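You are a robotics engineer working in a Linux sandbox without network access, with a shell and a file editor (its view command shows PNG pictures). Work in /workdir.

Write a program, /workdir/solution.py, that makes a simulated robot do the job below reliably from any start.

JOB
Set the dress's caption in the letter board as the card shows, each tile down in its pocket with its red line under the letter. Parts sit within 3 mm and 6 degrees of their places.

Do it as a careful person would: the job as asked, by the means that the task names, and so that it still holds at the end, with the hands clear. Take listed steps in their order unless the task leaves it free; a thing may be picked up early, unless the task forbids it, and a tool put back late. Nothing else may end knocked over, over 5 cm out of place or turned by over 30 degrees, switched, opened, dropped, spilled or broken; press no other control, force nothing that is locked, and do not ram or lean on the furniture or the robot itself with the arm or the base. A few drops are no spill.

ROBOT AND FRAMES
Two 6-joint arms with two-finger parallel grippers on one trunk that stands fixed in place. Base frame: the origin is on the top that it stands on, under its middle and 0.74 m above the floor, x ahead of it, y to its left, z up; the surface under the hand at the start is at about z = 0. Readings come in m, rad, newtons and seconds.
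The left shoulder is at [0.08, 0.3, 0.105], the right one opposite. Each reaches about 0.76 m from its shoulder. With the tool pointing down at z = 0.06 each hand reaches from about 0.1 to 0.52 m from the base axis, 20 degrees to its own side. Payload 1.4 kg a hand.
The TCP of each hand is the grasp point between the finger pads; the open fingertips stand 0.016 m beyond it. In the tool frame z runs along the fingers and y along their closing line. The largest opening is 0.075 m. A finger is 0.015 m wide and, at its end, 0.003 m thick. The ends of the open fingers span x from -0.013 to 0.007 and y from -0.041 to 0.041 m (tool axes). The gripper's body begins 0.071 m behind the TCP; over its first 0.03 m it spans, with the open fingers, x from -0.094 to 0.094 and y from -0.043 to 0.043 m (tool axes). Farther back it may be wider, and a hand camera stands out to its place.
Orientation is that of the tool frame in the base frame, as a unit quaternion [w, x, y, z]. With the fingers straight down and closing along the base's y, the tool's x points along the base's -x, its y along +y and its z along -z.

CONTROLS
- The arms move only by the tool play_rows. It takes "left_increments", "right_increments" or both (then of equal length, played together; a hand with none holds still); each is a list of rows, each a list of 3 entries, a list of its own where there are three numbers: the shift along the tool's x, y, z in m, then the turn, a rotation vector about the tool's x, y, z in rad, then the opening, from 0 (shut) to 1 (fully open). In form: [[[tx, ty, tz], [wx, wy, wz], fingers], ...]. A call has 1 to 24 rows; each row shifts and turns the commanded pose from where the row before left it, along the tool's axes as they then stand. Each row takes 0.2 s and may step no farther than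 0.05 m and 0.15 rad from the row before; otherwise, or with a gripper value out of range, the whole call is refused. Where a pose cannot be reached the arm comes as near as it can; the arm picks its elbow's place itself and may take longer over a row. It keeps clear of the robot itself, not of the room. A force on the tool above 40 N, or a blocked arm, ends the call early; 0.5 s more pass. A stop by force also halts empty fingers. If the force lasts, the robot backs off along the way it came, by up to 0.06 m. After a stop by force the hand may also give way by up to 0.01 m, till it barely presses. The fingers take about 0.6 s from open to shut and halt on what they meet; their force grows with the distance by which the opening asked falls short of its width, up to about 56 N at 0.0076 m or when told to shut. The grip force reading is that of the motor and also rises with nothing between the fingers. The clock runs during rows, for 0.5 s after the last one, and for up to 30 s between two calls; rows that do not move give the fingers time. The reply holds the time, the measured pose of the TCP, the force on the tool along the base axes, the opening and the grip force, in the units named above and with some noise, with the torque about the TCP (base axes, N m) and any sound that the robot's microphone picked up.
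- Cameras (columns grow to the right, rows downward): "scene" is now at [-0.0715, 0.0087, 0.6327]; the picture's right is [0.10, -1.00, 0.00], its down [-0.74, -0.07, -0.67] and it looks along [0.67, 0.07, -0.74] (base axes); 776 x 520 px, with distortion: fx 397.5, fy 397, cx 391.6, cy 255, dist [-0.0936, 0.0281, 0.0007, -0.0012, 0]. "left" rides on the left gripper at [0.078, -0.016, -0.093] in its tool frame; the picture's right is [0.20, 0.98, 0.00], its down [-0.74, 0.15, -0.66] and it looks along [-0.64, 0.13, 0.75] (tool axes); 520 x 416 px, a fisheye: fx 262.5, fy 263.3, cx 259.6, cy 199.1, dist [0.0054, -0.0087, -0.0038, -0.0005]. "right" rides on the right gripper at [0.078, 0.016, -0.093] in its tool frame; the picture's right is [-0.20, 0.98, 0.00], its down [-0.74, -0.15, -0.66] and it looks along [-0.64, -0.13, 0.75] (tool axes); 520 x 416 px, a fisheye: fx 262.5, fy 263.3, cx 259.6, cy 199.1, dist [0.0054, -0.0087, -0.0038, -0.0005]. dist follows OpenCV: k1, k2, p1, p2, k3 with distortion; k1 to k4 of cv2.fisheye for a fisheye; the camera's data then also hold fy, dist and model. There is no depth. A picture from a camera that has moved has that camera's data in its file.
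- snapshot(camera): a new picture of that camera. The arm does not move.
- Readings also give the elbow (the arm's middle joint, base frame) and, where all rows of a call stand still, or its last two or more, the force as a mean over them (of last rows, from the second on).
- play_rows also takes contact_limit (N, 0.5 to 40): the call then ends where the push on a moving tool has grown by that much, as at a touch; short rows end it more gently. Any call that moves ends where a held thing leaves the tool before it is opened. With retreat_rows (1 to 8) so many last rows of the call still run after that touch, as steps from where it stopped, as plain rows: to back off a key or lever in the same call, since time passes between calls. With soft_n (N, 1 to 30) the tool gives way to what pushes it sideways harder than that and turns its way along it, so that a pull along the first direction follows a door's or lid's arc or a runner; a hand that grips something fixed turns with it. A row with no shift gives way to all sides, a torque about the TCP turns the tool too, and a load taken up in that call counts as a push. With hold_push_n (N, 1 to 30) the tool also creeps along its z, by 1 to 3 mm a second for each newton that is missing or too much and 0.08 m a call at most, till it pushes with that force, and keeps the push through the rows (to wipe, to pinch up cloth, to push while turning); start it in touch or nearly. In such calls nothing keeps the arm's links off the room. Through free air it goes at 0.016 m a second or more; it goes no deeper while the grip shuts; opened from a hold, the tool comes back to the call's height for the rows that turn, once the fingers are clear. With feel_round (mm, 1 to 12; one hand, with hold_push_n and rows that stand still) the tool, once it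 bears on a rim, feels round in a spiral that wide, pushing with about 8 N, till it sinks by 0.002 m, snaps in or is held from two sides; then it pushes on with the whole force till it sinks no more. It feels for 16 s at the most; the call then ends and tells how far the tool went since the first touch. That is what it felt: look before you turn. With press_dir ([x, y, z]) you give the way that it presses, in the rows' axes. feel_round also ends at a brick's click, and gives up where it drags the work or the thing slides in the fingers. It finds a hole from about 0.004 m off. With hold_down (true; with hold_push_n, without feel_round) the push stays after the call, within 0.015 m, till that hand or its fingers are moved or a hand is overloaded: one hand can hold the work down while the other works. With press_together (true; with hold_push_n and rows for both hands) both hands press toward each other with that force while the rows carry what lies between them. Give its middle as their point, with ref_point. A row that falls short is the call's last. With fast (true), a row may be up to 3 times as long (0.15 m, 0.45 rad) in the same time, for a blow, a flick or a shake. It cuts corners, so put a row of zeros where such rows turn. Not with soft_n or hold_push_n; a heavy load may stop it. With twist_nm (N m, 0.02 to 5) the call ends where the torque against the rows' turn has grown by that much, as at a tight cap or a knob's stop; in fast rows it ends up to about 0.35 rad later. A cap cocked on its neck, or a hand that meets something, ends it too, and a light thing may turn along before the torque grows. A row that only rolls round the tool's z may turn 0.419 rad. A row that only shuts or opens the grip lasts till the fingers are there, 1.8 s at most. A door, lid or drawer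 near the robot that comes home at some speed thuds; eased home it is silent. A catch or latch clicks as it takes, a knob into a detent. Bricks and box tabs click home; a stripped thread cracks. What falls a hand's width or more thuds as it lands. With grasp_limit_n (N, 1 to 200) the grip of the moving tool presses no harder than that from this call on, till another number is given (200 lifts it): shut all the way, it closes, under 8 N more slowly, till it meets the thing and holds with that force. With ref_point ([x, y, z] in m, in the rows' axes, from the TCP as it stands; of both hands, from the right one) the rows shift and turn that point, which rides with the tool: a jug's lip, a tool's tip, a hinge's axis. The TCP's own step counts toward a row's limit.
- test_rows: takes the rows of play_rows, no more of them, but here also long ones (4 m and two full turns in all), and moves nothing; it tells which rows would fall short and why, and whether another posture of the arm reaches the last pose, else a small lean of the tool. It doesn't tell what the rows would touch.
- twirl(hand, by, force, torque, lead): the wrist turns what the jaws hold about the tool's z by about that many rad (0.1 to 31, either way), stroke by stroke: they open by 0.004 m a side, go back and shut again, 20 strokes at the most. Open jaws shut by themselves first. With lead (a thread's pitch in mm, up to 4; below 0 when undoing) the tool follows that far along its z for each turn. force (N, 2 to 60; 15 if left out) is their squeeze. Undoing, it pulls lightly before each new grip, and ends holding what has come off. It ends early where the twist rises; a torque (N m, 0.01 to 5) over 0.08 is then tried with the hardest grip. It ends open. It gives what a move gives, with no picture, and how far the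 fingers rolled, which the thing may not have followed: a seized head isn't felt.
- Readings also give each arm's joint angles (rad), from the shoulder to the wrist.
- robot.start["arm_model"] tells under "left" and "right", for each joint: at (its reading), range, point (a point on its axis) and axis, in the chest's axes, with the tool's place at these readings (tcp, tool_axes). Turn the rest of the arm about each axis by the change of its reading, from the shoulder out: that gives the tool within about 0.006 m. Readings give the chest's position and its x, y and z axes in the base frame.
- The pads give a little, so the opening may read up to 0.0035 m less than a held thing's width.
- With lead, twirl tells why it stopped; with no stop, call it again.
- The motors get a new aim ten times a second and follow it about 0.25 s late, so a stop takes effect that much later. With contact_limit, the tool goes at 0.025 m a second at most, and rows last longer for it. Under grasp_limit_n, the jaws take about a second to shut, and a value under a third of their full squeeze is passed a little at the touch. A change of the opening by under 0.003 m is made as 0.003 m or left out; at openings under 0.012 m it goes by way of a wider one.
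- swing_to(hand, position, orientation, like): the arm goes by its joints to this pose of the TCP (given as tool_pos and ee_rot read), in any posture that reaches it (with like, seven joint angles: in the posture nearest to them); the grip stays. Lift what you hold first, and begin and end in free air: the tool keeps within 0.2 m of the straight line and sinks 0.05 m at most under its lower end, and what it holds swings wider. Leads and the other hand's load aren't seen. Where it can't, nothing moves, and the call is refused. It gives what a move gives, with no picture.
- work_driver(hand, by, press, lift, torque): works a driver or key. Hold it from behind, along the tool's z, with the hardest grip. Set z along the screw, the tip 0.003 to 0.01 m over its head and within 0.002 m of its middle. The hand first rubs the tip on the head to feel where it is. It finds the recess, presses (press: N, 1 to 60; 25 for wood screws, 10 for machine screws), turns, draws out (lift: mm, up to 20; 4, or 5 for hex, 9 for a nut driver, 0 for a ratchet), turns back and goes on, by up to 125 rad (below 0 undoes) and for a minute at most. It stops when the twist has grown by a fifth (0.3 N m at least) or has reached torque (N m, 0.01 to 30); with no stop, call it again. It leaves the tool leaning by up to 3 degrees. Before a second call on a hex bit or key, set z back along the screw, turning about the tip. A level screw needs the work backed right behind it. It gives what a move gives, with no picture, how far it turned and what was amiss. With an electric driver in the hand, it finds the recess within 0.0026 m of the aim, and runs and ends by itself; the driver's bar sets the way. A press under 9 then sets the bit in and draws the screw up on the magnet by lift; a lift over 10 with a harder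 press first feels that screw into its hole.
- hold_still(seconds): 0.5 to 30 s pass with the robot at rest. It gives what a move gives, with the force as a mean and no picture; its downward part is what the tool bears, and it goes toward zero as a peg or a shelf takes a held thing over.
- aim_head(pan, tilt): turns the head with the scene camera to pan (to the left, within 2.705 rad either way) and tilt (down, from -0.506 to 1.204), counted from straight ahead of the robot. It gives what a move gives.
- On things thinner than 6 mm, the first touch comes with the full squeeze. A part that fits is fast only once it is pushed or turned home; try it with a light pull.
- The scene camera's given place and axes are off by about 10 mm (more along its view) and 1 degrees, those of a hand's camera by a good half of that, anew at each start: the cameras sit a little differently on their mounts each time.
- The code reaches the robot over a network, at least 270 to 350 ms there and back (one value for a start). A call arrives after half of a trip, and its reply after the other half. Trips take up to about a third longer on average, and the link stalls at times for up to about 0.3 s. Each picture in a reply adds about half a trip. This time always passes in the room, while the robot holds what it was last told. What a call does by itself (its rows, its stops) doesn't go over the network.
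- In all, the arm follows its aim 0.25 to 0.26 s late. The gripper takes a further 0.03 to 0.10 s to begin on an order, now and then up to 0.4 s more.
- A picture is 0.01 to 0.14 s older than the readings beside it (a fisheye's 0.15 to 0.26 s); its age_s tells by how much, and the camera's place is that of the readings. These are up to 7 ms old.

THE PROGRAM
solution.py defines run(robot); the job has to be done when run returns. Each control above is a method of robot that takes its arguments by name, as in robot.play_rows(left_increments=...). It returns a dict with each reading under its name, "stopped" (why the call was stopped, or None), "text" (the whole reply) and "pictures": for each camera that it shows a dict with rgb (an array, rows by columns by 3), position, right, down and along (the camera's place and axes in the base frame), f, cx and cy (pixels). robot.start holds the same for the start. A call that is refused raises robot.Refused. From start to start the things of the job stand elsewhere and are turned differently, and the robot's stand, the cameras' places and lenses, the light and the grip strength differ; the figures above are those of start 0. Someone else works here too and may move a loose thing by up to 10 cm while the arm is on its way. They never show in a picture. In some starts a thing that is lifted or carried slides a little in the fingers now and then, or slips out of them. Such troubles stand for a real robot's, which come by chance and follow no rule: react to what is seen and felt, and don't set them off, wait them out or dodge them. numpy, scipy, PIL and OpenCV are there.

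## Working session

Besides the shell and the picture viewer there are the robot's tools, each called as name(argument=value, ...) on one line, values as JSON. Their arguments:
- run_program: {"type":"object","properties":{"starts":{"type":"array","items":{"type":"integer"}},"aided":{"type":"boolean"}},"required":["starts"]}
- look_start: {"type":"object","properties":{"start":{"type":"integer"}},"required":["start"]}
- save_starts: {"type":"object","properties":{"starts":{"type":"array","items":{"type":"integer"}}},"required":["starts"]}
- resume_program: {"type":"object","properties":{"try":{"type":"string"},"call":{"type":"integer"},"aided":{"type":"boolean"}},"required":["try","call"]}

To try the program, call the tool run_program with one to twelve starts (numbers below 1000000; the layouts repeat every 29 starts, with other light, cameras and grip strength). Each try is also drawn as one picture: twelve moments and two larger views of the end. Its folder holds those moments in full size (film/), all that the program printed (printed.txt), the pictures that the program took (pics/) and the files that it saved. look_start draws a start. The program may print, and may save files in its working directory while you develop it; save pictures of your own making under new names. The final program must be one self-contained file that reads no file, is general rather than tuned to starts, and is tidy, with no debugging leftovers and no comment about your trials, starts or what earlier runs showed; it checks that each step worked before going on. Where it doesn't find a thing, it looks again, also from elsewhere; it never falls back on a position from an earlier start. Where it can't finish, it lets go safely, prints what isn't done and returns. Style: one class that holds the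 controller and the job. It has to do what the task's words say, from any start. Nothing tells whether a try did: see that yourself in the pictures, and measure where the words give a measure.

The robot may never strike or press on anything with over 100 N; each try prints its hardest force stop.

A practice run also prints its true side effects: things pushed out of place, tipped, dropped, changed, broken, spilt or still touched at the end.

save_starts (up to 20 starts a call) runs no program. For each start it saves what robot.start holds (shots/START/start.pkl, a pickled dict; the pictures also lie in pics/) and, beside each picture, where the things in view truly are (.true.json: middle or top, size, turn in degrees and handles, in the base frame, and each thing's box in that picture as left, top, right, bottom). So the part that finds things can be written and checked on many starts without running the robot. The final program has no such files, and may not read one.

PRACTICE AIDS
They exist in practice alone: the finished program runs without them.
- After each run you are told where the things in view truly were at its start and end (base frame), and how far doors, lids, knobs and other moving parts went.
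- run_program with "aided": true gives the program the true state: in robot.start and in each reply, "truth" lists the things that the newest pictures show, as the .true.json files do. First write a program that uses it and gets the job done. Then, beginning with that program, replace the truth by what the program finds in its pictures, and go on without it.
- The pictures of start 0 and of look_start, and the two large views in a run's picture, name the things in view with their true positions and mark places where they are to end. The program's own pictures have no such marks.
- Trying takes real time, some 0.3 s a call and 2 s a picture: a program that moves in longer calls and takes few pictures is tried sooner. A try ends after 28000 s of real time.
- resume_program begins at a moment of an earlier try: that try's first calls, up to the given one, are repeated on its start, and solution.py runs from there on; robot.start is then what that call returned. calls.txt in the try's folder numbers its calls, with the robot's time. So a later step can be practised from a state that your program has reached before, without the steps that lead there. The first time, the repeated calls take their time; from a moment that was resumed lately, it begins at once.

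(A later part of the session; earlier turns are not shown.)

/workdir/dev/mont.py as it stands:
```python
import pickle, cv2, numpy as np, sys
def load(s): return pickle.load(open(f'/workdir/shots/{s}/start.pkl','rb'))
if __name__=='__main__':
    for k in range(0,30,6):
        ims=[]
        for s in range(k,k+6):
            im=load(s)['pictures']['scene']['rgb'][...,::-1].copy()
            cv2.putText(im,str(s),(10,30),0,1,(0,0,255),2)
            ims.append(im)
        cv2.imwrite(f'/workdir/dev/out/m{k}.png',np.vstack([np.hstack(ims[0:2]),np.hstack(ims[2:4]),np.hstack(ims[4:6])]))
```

View /workdir/dev/out/m0.png

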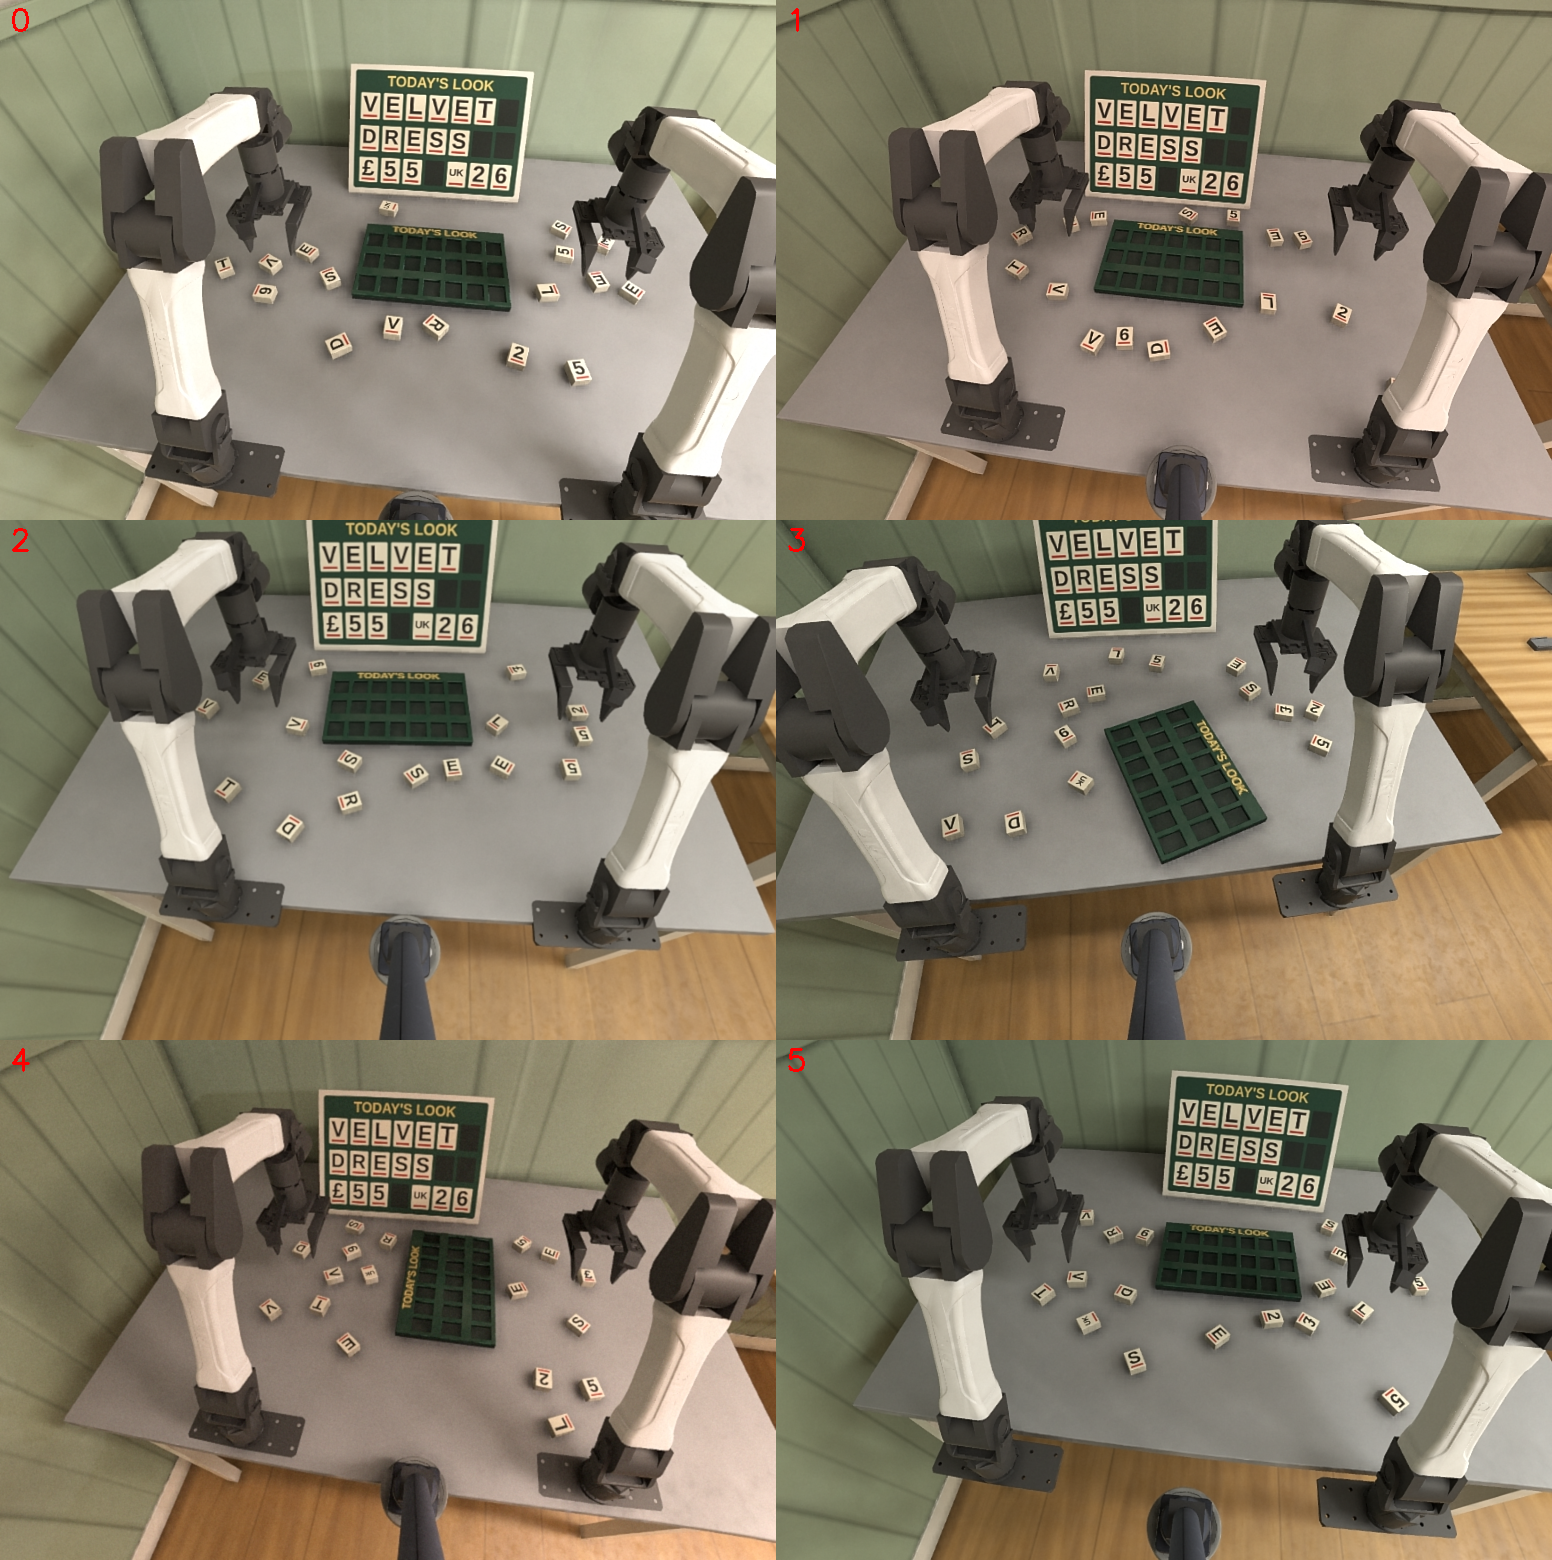

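View /workdir/dev/out/m6.png

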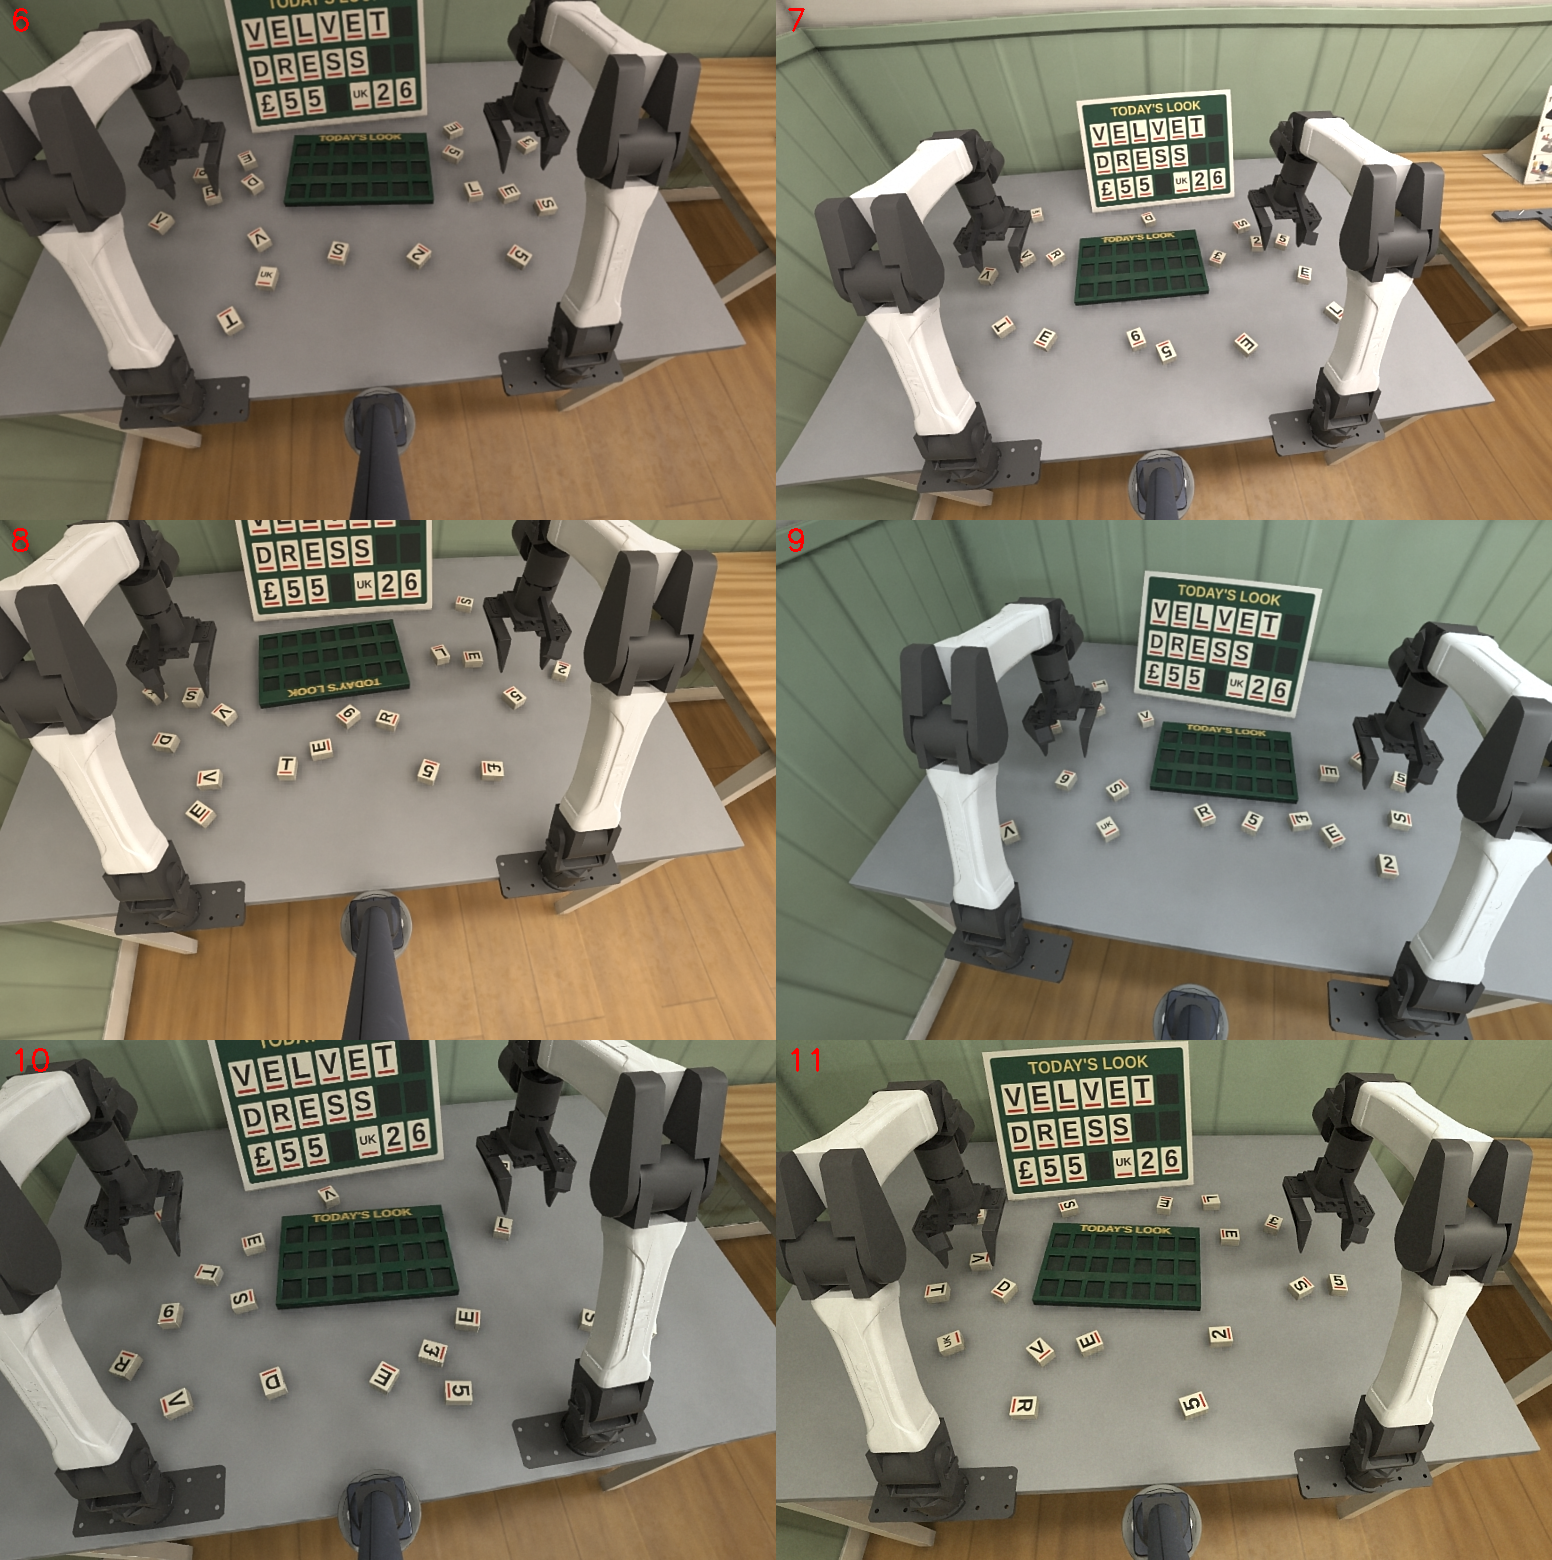

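View /workdir/dev/out/m12.png

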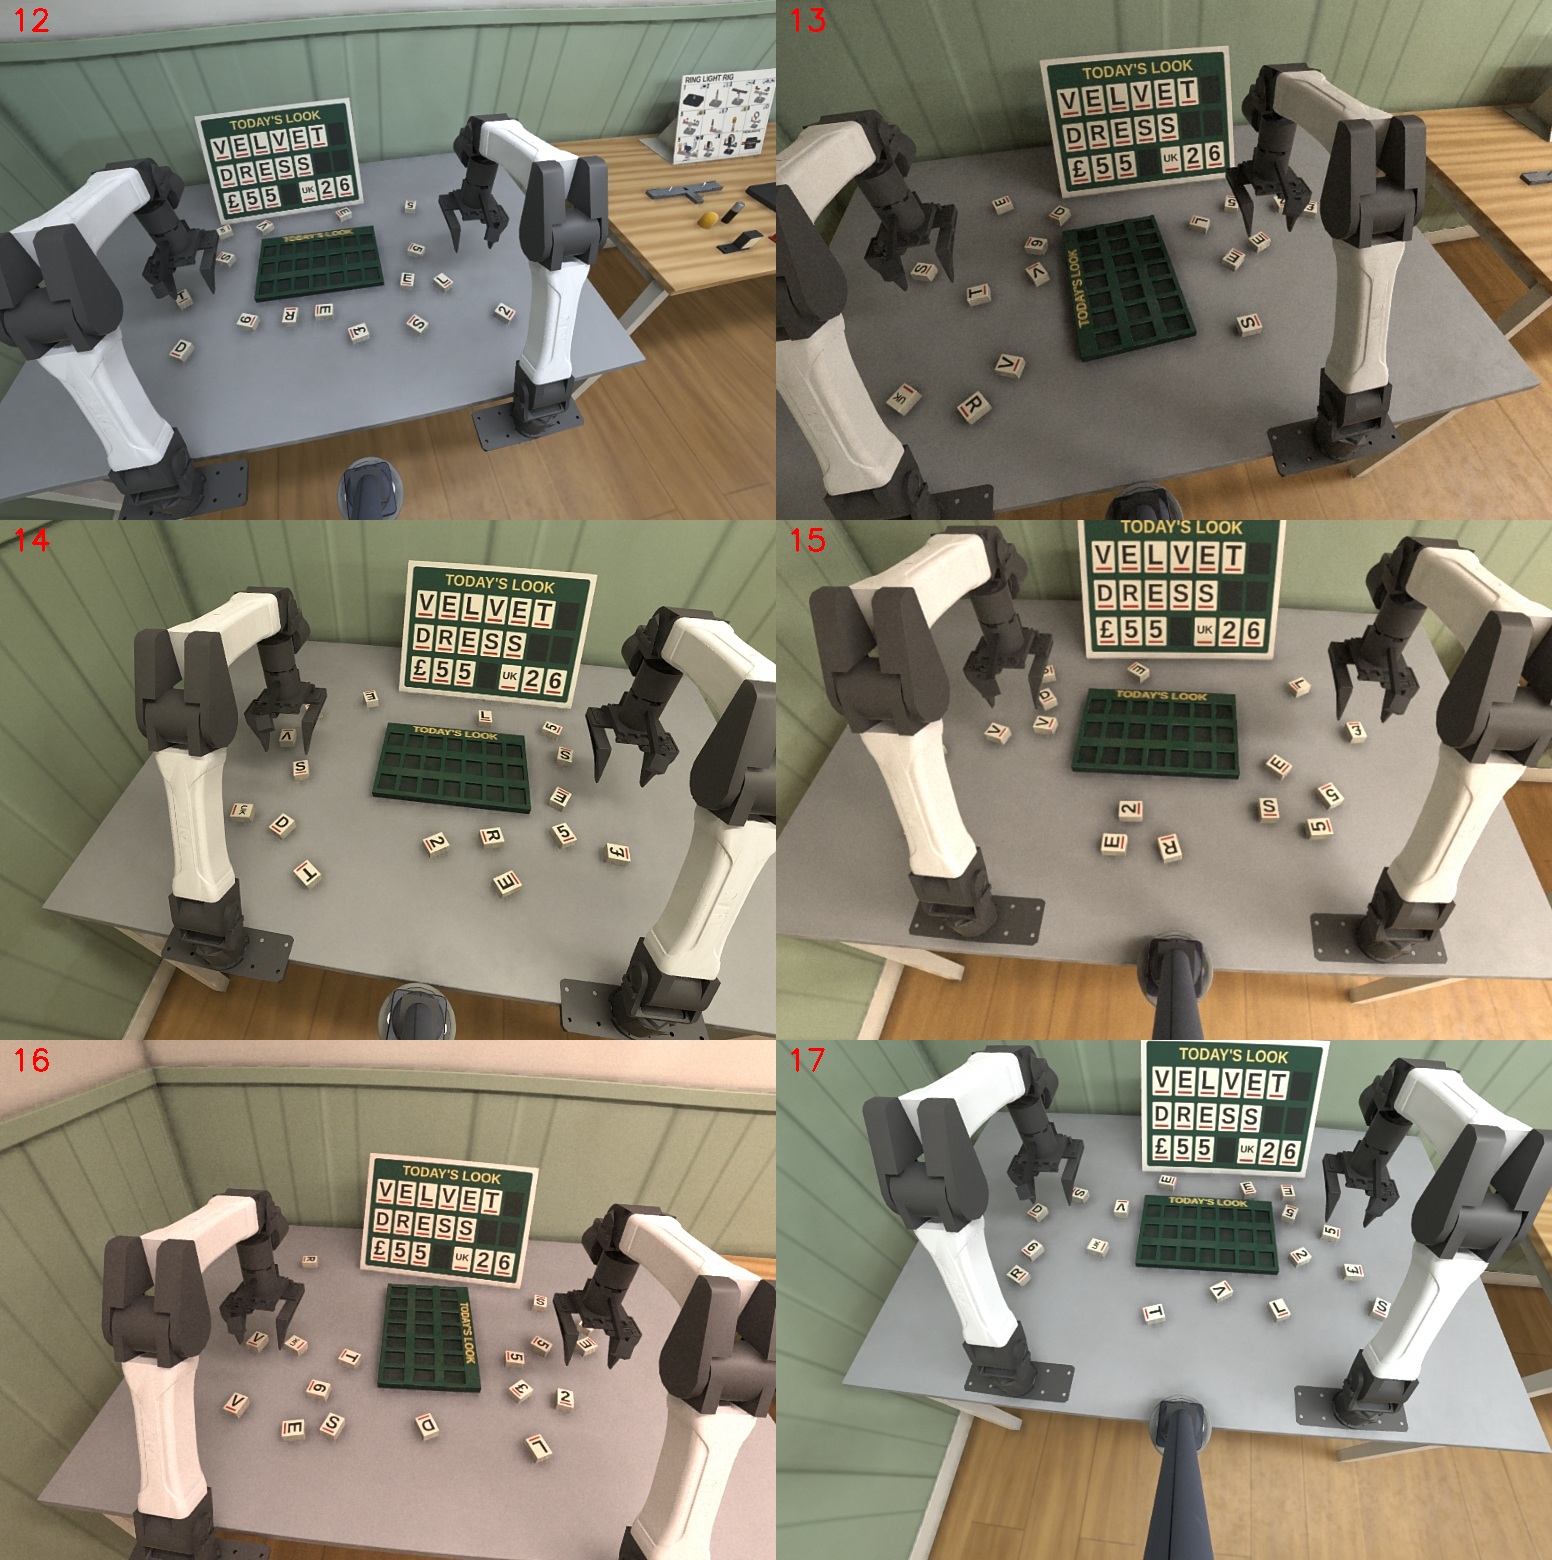

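View /workdir/dev/out/m18.png

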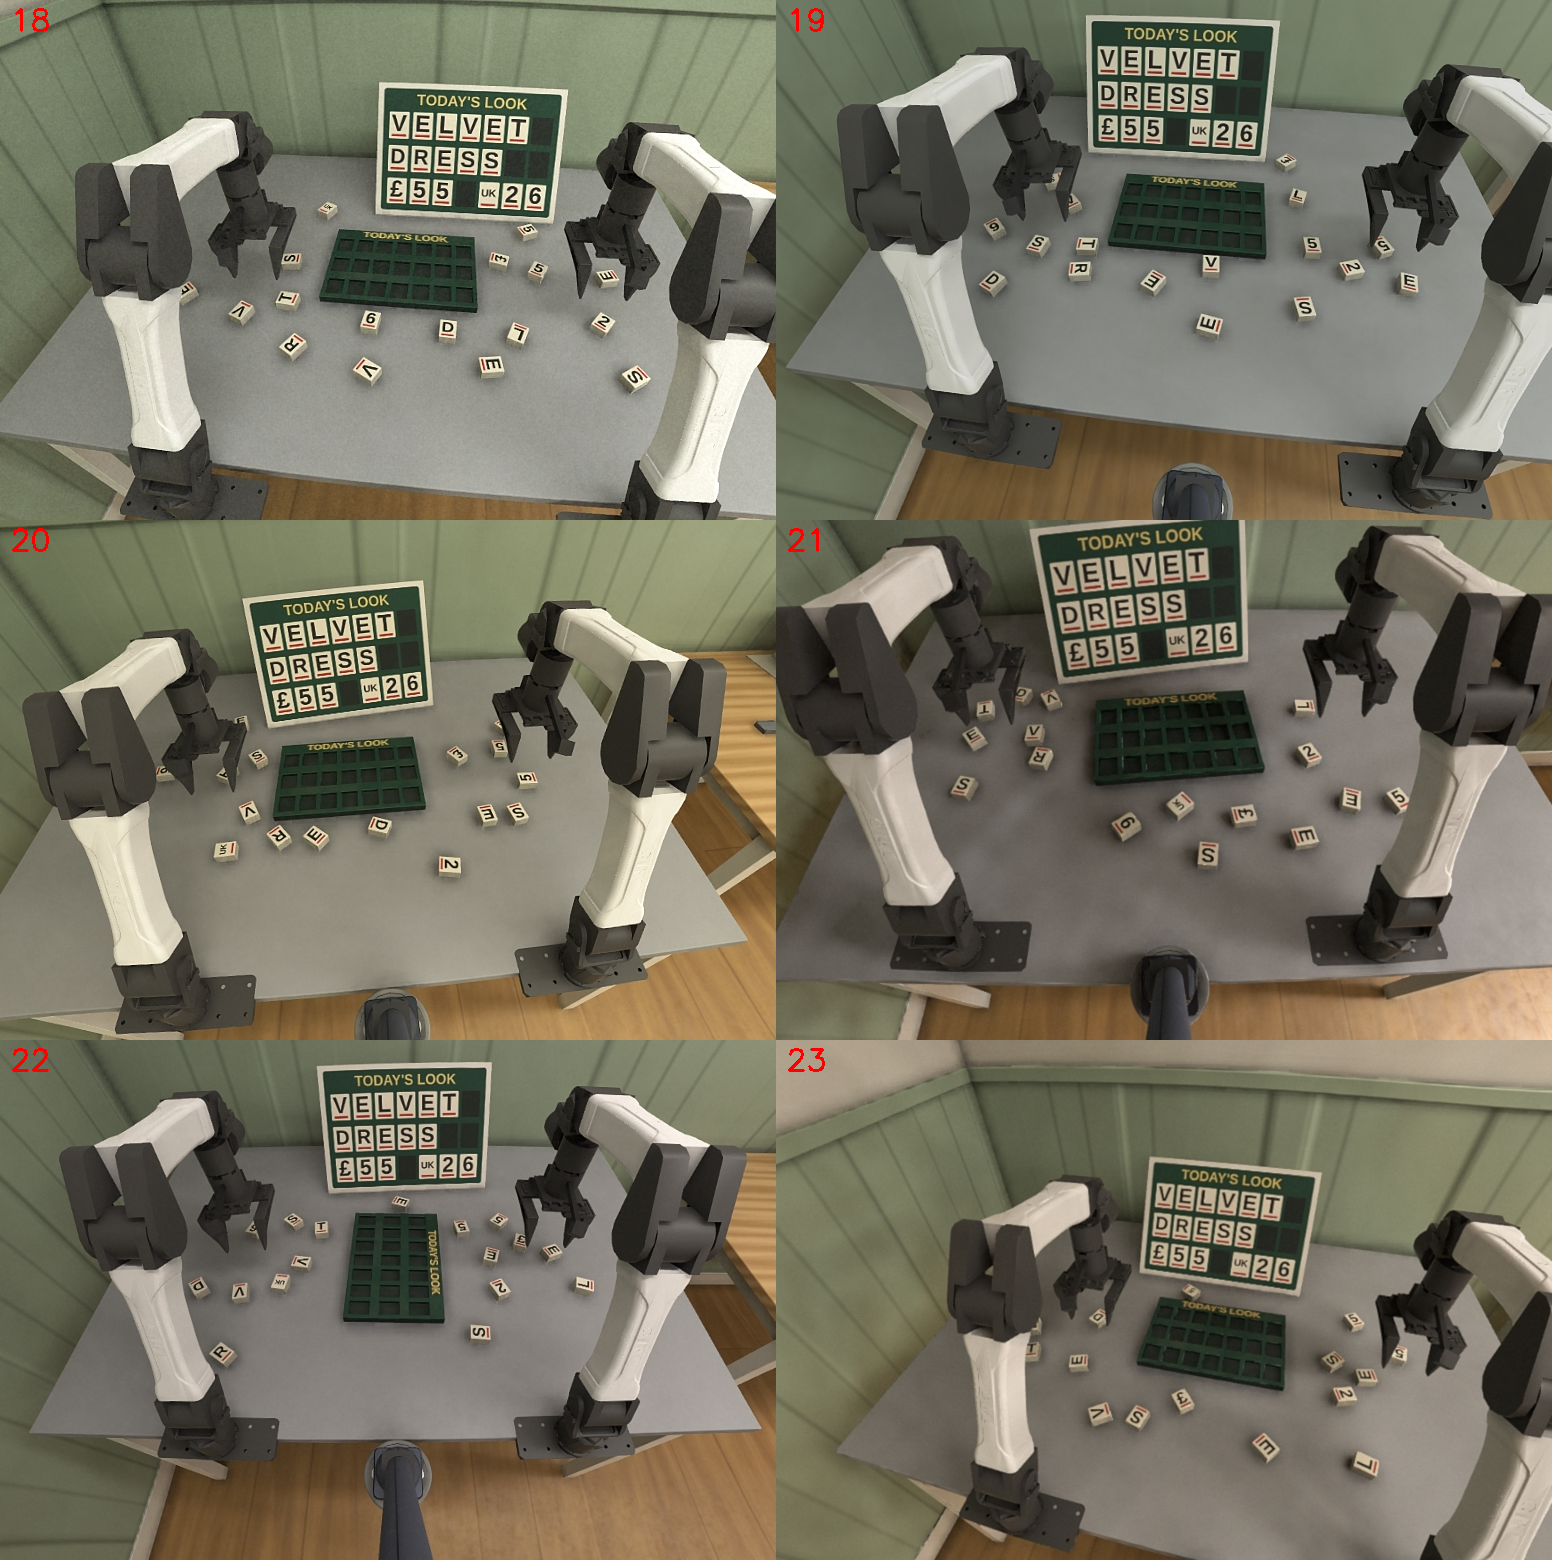

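View /workdir/dev/out/m24.png

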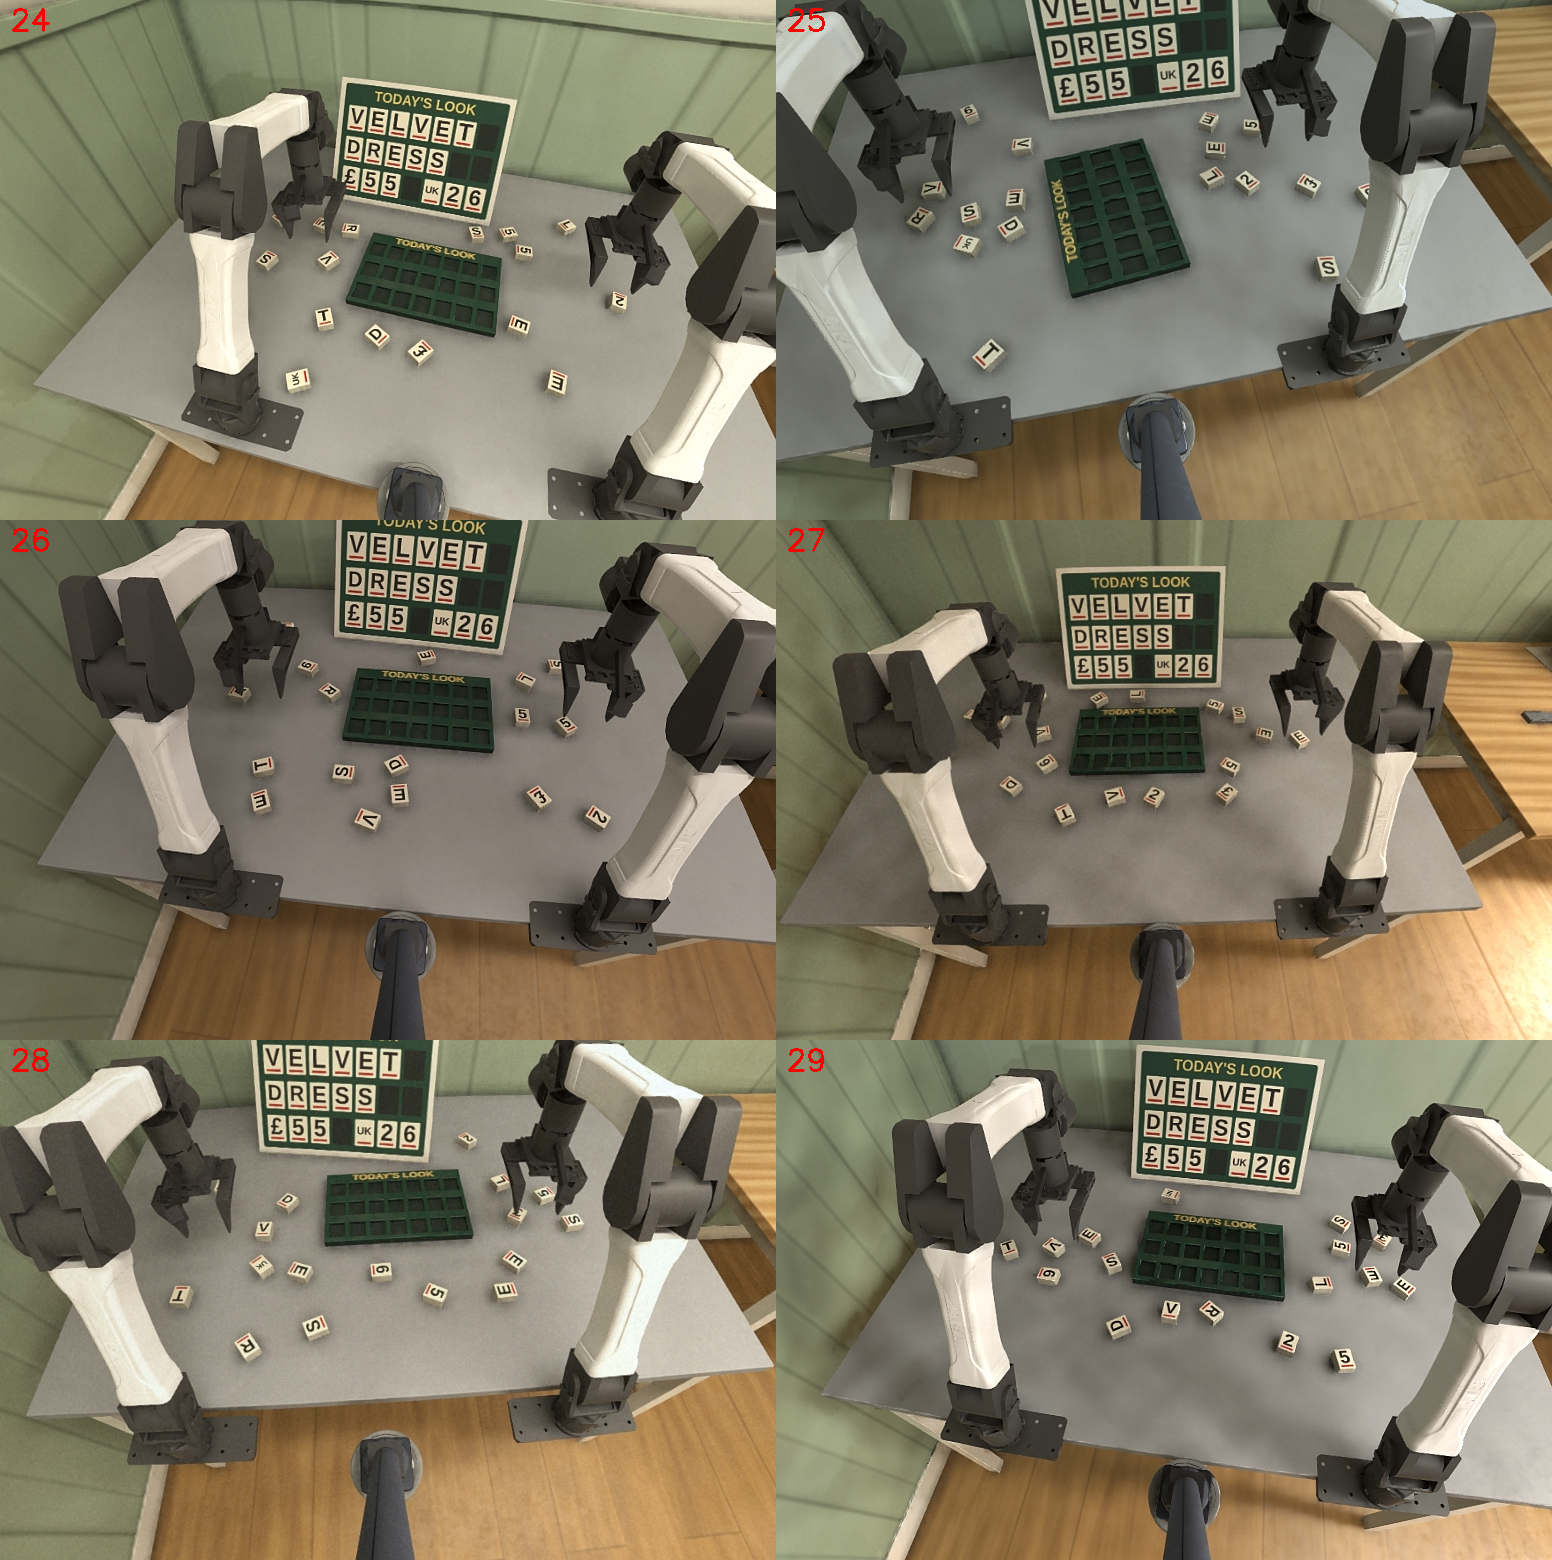

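```bash
cd /workdir; python3 - <<'E'
import sys; sys.path.insert(0,'dev')
from mont import *
a=load(3)['pictures']['scene']['rgb'][170:350,310:500,::-1]
a=cv2.resize(a,None,fx=4,fy=4,interpolation=cv2.INTER_CUBIC)
a=np.clip(a*1.6,0,255).astype(np.uint8)
b=load(0)['pictures']['left']['rgb'][:,:,::-1]
b=cv2.resize(b,None,fx=720/416,fy=720/416,interpolation=cv2.INTER_CUBIC)
b=np.clip(b*1.4,0,255).astype(np.uint8)
cv2.imwrite('dev/out/a.png',np.hstack([a,b]))
import numpy as np
np.set_printoptions(precision=4,suppress=True,linewidth=150)
for s in [0,1,2,3,7,12,24,25]:
    d=load(s)
    print(s,d['chest position'],d['head pan, tilt'],d['left_tool_pos'],d['right_tool_pos'])
    for c in ['scene','left','right']:
        p=d['pictures'][c]; print('   ',c,p['position'],p['f'],p['fy'],p['cx'],p['cy'],p['dist'],p['rgb'].shape)
E
```

```text
0 [0.0002, 0.0, 0.1051] [0.098, 0.836] [0.3978, 0.2968, 0.1141] [0.3976, -0.2969, 0.1214]
    scene [-0.0715  0.0087  0.6327] 397.5 397.0 391.6 255.0 [-0.0936  0.0281  0.0007 -0.0012  0.    ] (520, 776, 3)
    left [0.3231 0.2809 0.2085] 262.5 263.3 259.6 199.1 [ 0.0054 -0.0087 -0.0038 -0.0005] (416, 520, 3)
    right [ 0.3223 -0.2809  0.217 ] 262.5 263.3 259.6 199.1 [ 0.0054 -0.0087 -0.0038 -0.0005] (416, 520, 3)
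1 [-0.0, -0.0001, 0.1049] [0.094, 0.881] [0.3974, 0.2971, 0.1134] [0.398, -0.2969, 0.1205]
    scene [-0.0743  0.0082  0.6287] 366.7 366.2 391.6 255.0 [-0.0936  0.0281  0.0007 -0.0012  0.    ] (520, 776, 3)
    left [0.3215 0.2808 0.2085] 262.5 263.3 259.6 199.1 [ 0.0054 -0.0087 -0.0038 -0.0005] (416, 520, 3)
    right [ 0.3236 -0.2811  0.2164] 262.5 263.3 259.6 199.1 [ 0.0054 -0.0087 -0.0038 -0.0005] (416, 520, 3)
2 [-0.0002, 0.0001, 0.1051] [0.072, 0.979] [0.3986, 0.2969, 0.1156] [0.3979, -0.2973, 0.1192]
    scene [-0.0808  0.0056  0.6206] 388.1 387.6 391.6 255.0 [-0.0936  0.0281  0.0007 -0.0012  0.    ] (520, 776, 3)
    left [0.3229 0.2821 0.2101] 262.5 263.3 259.6 199.1 [ 0.0054 -0.0087 -0.0038 -0.0005] (416, 520, 3)
    right [ 0.323  -0.2819  0.215 ] 262.5 263.3 259.6 199.1 [ 0.0054 -0.0087 -0.0038 -0.0005] (416, 520, 3)
3 [-0.0001, -0.0001, 0.1049] [-0.119, 0.997] [0.3962, 0.2968, 0.1108] [0.3984, -0.2965, 0.1195]
    scene [-0.0824 -0.0092  0.6194] 387.8 387.3 391.6 255.0 [-0.0936  0.0281  0.0007 -0.0012  0.    ] (520, 776, 3)
    left [0.3217 0.2816 0.206 ] 262.5 263.3 259.6 199.1 [ 0.0054 -0.0087 -0.0038 -0.0005] (416, 520, 3)
    right [ 0.3228 -0.2816  0.2149] 262.5 263.3 259.6 199.1 [ 0.0054 -0.0087 -0.0038 -0.0005] (416, 520, 3)
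7 [-0.0001, -0.0001, 0.1051] [-0.105, 0.826] [0.3978, 0.2972, 0.1232] [0.3996, -0.2971, 0.1265]
    scene [-0.0709 -0.0094  0.6337] 342.4 342.0 391.6 255.0 [-0.0936  0.0281  0.0007 -0.0012  0.    ] (520, 776, 3)
    left [0.3216 0.2818 0.2177] 262.5 263.3 259.6 199.1 [ 0.0054 -0.0087 -0.0038 -0.0005] (416, 520, 3)
    right [ 0.3241 -0.2812  0.2214] 262.5 263.3 259.6 199.1 [ 0.0054 -0.0087 -0.0038 -0.0005] (416, 520, 3)
12 [0.0001, -0.0, 0.105] [-0.206, 0.819] [0.3956, 0.2969, 0.1155] [0.3955, -0.297, 0.1224]
    scene [-0.0718 -0.0183  0.6344] 341.3 340.8 391.6 255.0 [-0.0936  0.0281  0.0007 -0.0012  0.    ] (520, 776, 3)
    left [0.3212 0.2805 0.2107] 262.5 263.3 259.6 199.1 [ 0.0054 -0.0087 -0.0038 -0.0005] (416, 520, 3)
    right [ 0.3215 -0.2809  0.2187] 262.5 263.3 259.6 199.1 [ 0.0054 -0.0087 -0.0038 -0.0005] (416, 520, 3)
24 [-0.0002, -0.0001, 0.105] [0.206, 0.855] [0.397, 0.2963, 0.1026] [0.398, -0.2969, 0.1201]
    scene [-0.074   0.018   0.6311] 361.4 361.0 391.6 255.0 [-0.0936  0.0281  0.0007 -0.0012  0.    ] (520, 776, 3)
    left [0.3222 0.2808 0.1974] 262.5 263.3 259.6 199.1 [ 0.0054 -0.0087 -0.0038 -0.0005] (416, 520, 3)
    right [ 0.3228 -0.2807  0.2159] 262.5 263.3 259.6 199.1 [ 0.0054 -0.0087 -0.0038 -0.0005] (416, 520, 3)
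25 [0.0001, 0.0, 0.105] [-0.166, 1.025] [0.3984, 0.2969, 0.1268] [0.3993, -0.2973, 0.1277]
    scene [-0.085  -0.0125  0.6172] 431.8 431.2 391.6 255.0 [-0.0936  0.0281  0.0007 -0.0012  0.    ] (520, 776, 3)
    left [0.3233 0.2811 0.2216] 262.5 263.3 259.6 199.1 [ 0.0054 -0.0087 -0.0038 -0.0005] (416, 520, 3)
    right [ 0.3228 -0.281   0.2222] 262.5 263.3 259.6 199.1 [ 0.0054 -0.0087 -0.0038 -0.0005] (416, 520, 3)
```

View /workdir/dev/out/a.png

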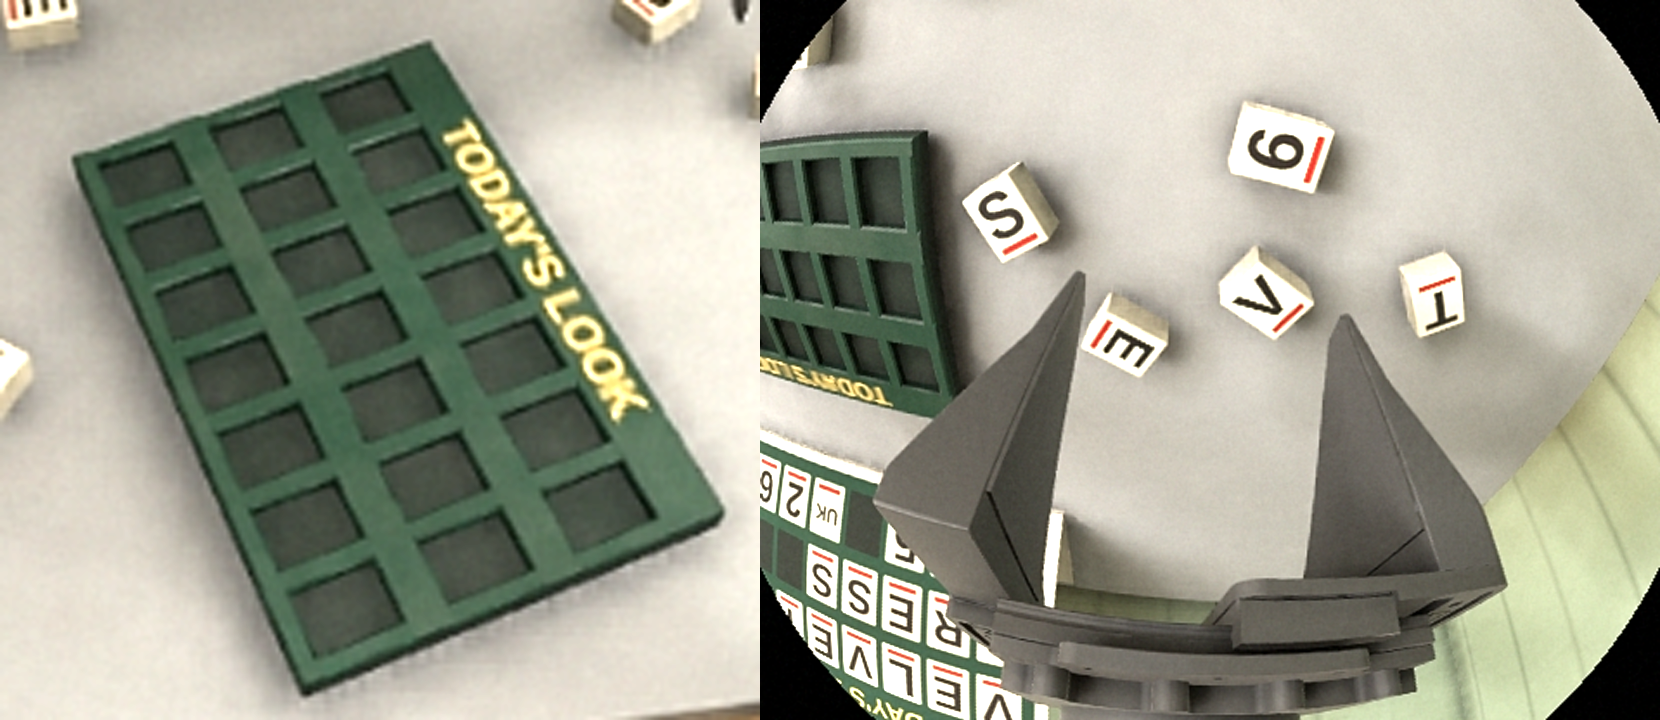

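```bash
cd /workdir; cat > dev/kin0.py <<'E'
import numpy as np, pickle, json
from scipy.spatial.transform import Rotation as Rot
np.set_printoptions(precision=4,suppress=True,linewidth=170)
def load(s): return pickle.load(open(f'/workdir/shots/{s}/start.pkl','rb'))
def poe(m,q):
    pts=np.array(m['point'],float); ax=np.array(m['axis'],float); tcp=np.array(m['tcp'],float); R=np.array(m['tool_axes'],float).T
    for i in range(7):
        if np.linalg.norm(ax[i])<.5: continue
        Q=Rot.from_rotvec(ax[i]/np.linalg.norm(ax[i])*(q[i]-m['at'][i])).as_matrix()
        p=pts[i].copy()
        pts[i:]=(pts[i:]-p)@Q.T+p; ax[i+1:]=ax[i+1:]@Q.T; tcp=Q@(tcp-p)+p; R=Q@R
    return pts,ax,tcp,R
if __name__=='__main__':
  for s in [0,24]:
    d=load(s)
    for h in ['left','right']:
        pts,ax,tcp,R=poe(d['arm_model'][h],[0,0,0,np.pi/2,0,np.pi/2,0])
        print(h);print(np.hstack([pts,ax]));print(tcp);print(R)
E
python3 dev/kin0.py; python3 - <<'E'
import sys; sys.path.insert(0,'/workdir/dev')
from mont import *
ims=[]
for s,(x,y) in [(25,(60,30)),(25,(430,10)),(10,(450,30)),(14,(560,110))]:
    a=load(s)['pictures']['scene']['rgb'][y:y+180,x:x+150,::-1]
    a=cv2.resize(a,None,fx=2.7,fy=2.7,interpolation=cv2.INTER_CUBIC)
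    ims.append((255*(a/255.)**0.5).astype(np.uint8))
cv2.imwrite('/workdir/dev/out/a.png',np.hstack(ims))
E
```

```text
left
[[ 0.06    0.3    -0.0409  0.      0.     -1.    ]
 [ 0.08    0.2999  0.     -0.0001  1.      0.    ]
 [ 0.08    0.2999  0.      0.      0.      0.    ]
 [ 0.08    0.2999  0.2641 -0.0001  1.     -0.    ]
 [ 0.325   0.3     0.324  -0.0001  1.      0.    ]
 [ 0.3989  0.3001  0.3635 -0.0001 -0.      1.    ]
 [ 0.4343  0.3     0.324  -1.     -0.0001 -0.    ]]
[0.5653 0.3    0.28  ]
[[ 0.     -0.      1.    ]
 [ 0.      1.      0.0001]
 [-1.     -0.      0.    ]]
right
[[ 0.06   -0.3    -0.0409  0.      0.      1.    ]
 [ 0.08   -0.2999  0.     -0.0001  1.      0.    ]
 [ 0.08   -0.2999  0.      0.      0.      0.    ]
 [ 0.0799 -0.3     0.264  -0.0001  1.     -0.    ]
 [ 0.325  -0.3     0.324  -0.0001  1.     -0.    ]
 [ 0.399  -0.2999  0.3635  0.     -0.     -1.0001]
 [ 0.4342 -0.3     0.324   1.      0.0002  0.    ]]
[ 0.5653 -0.2999  0.28  ]
[[ 0.     -0.0002  1.    ]
 [-0.      1.      0.0002]
 [-1.     -0.      0.    ]]
left
[[ 0.06    0.3    -0.0409  0.      0.     -1.    ]
 [ 0.08    0.2999  0.     -0.      1.      0.    ]
 [ 0.08    0.2999  0.      0.      0.      0.    ]
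 [ 0.08    0.3     0.2641 -0.      1.      0.    ]
 [ 0.3249  0.2999  0.3241 -0.      1.      0.    ]
 [ 0.399   0.3     0.3636  0.     -0.      1.    ]
 [ 0.4343  0.3001  0.3241 -1.     -0.0001  0.0001]]
[0.5653 0.3    0.28  ]
[[-0.0001 -0.      1.    ]
 [-0.      1.      0.0001]
 [-1.     -0.0001 -0.0001]]
right
[[ 0.06   -0.3    -0.0409  0.      0.      1.    ]
 [ 0.08   -0.3     0.      0.0001  1.      0.    ]
 [ 0.08   -0.3     0.      0.      0.      0.    ]
 [ 0.08   -0.3     0.264   0.0001  1.      0.    ]
 [ 0.325  -0.3     0.324   0.0001  1.      0.    ]
 [ 0.399  -0.3     0.3636 -0.0001 -0.     -1.    ]
 [ 0.4342 -0.3001  0.324   1.     -0.     -0.    ]]
[ 0.5653 -0.3     0.2801]
[[-0.  0.  1.]
 [-0.  1. -0.]
 [-1.  0. -0.]]
```

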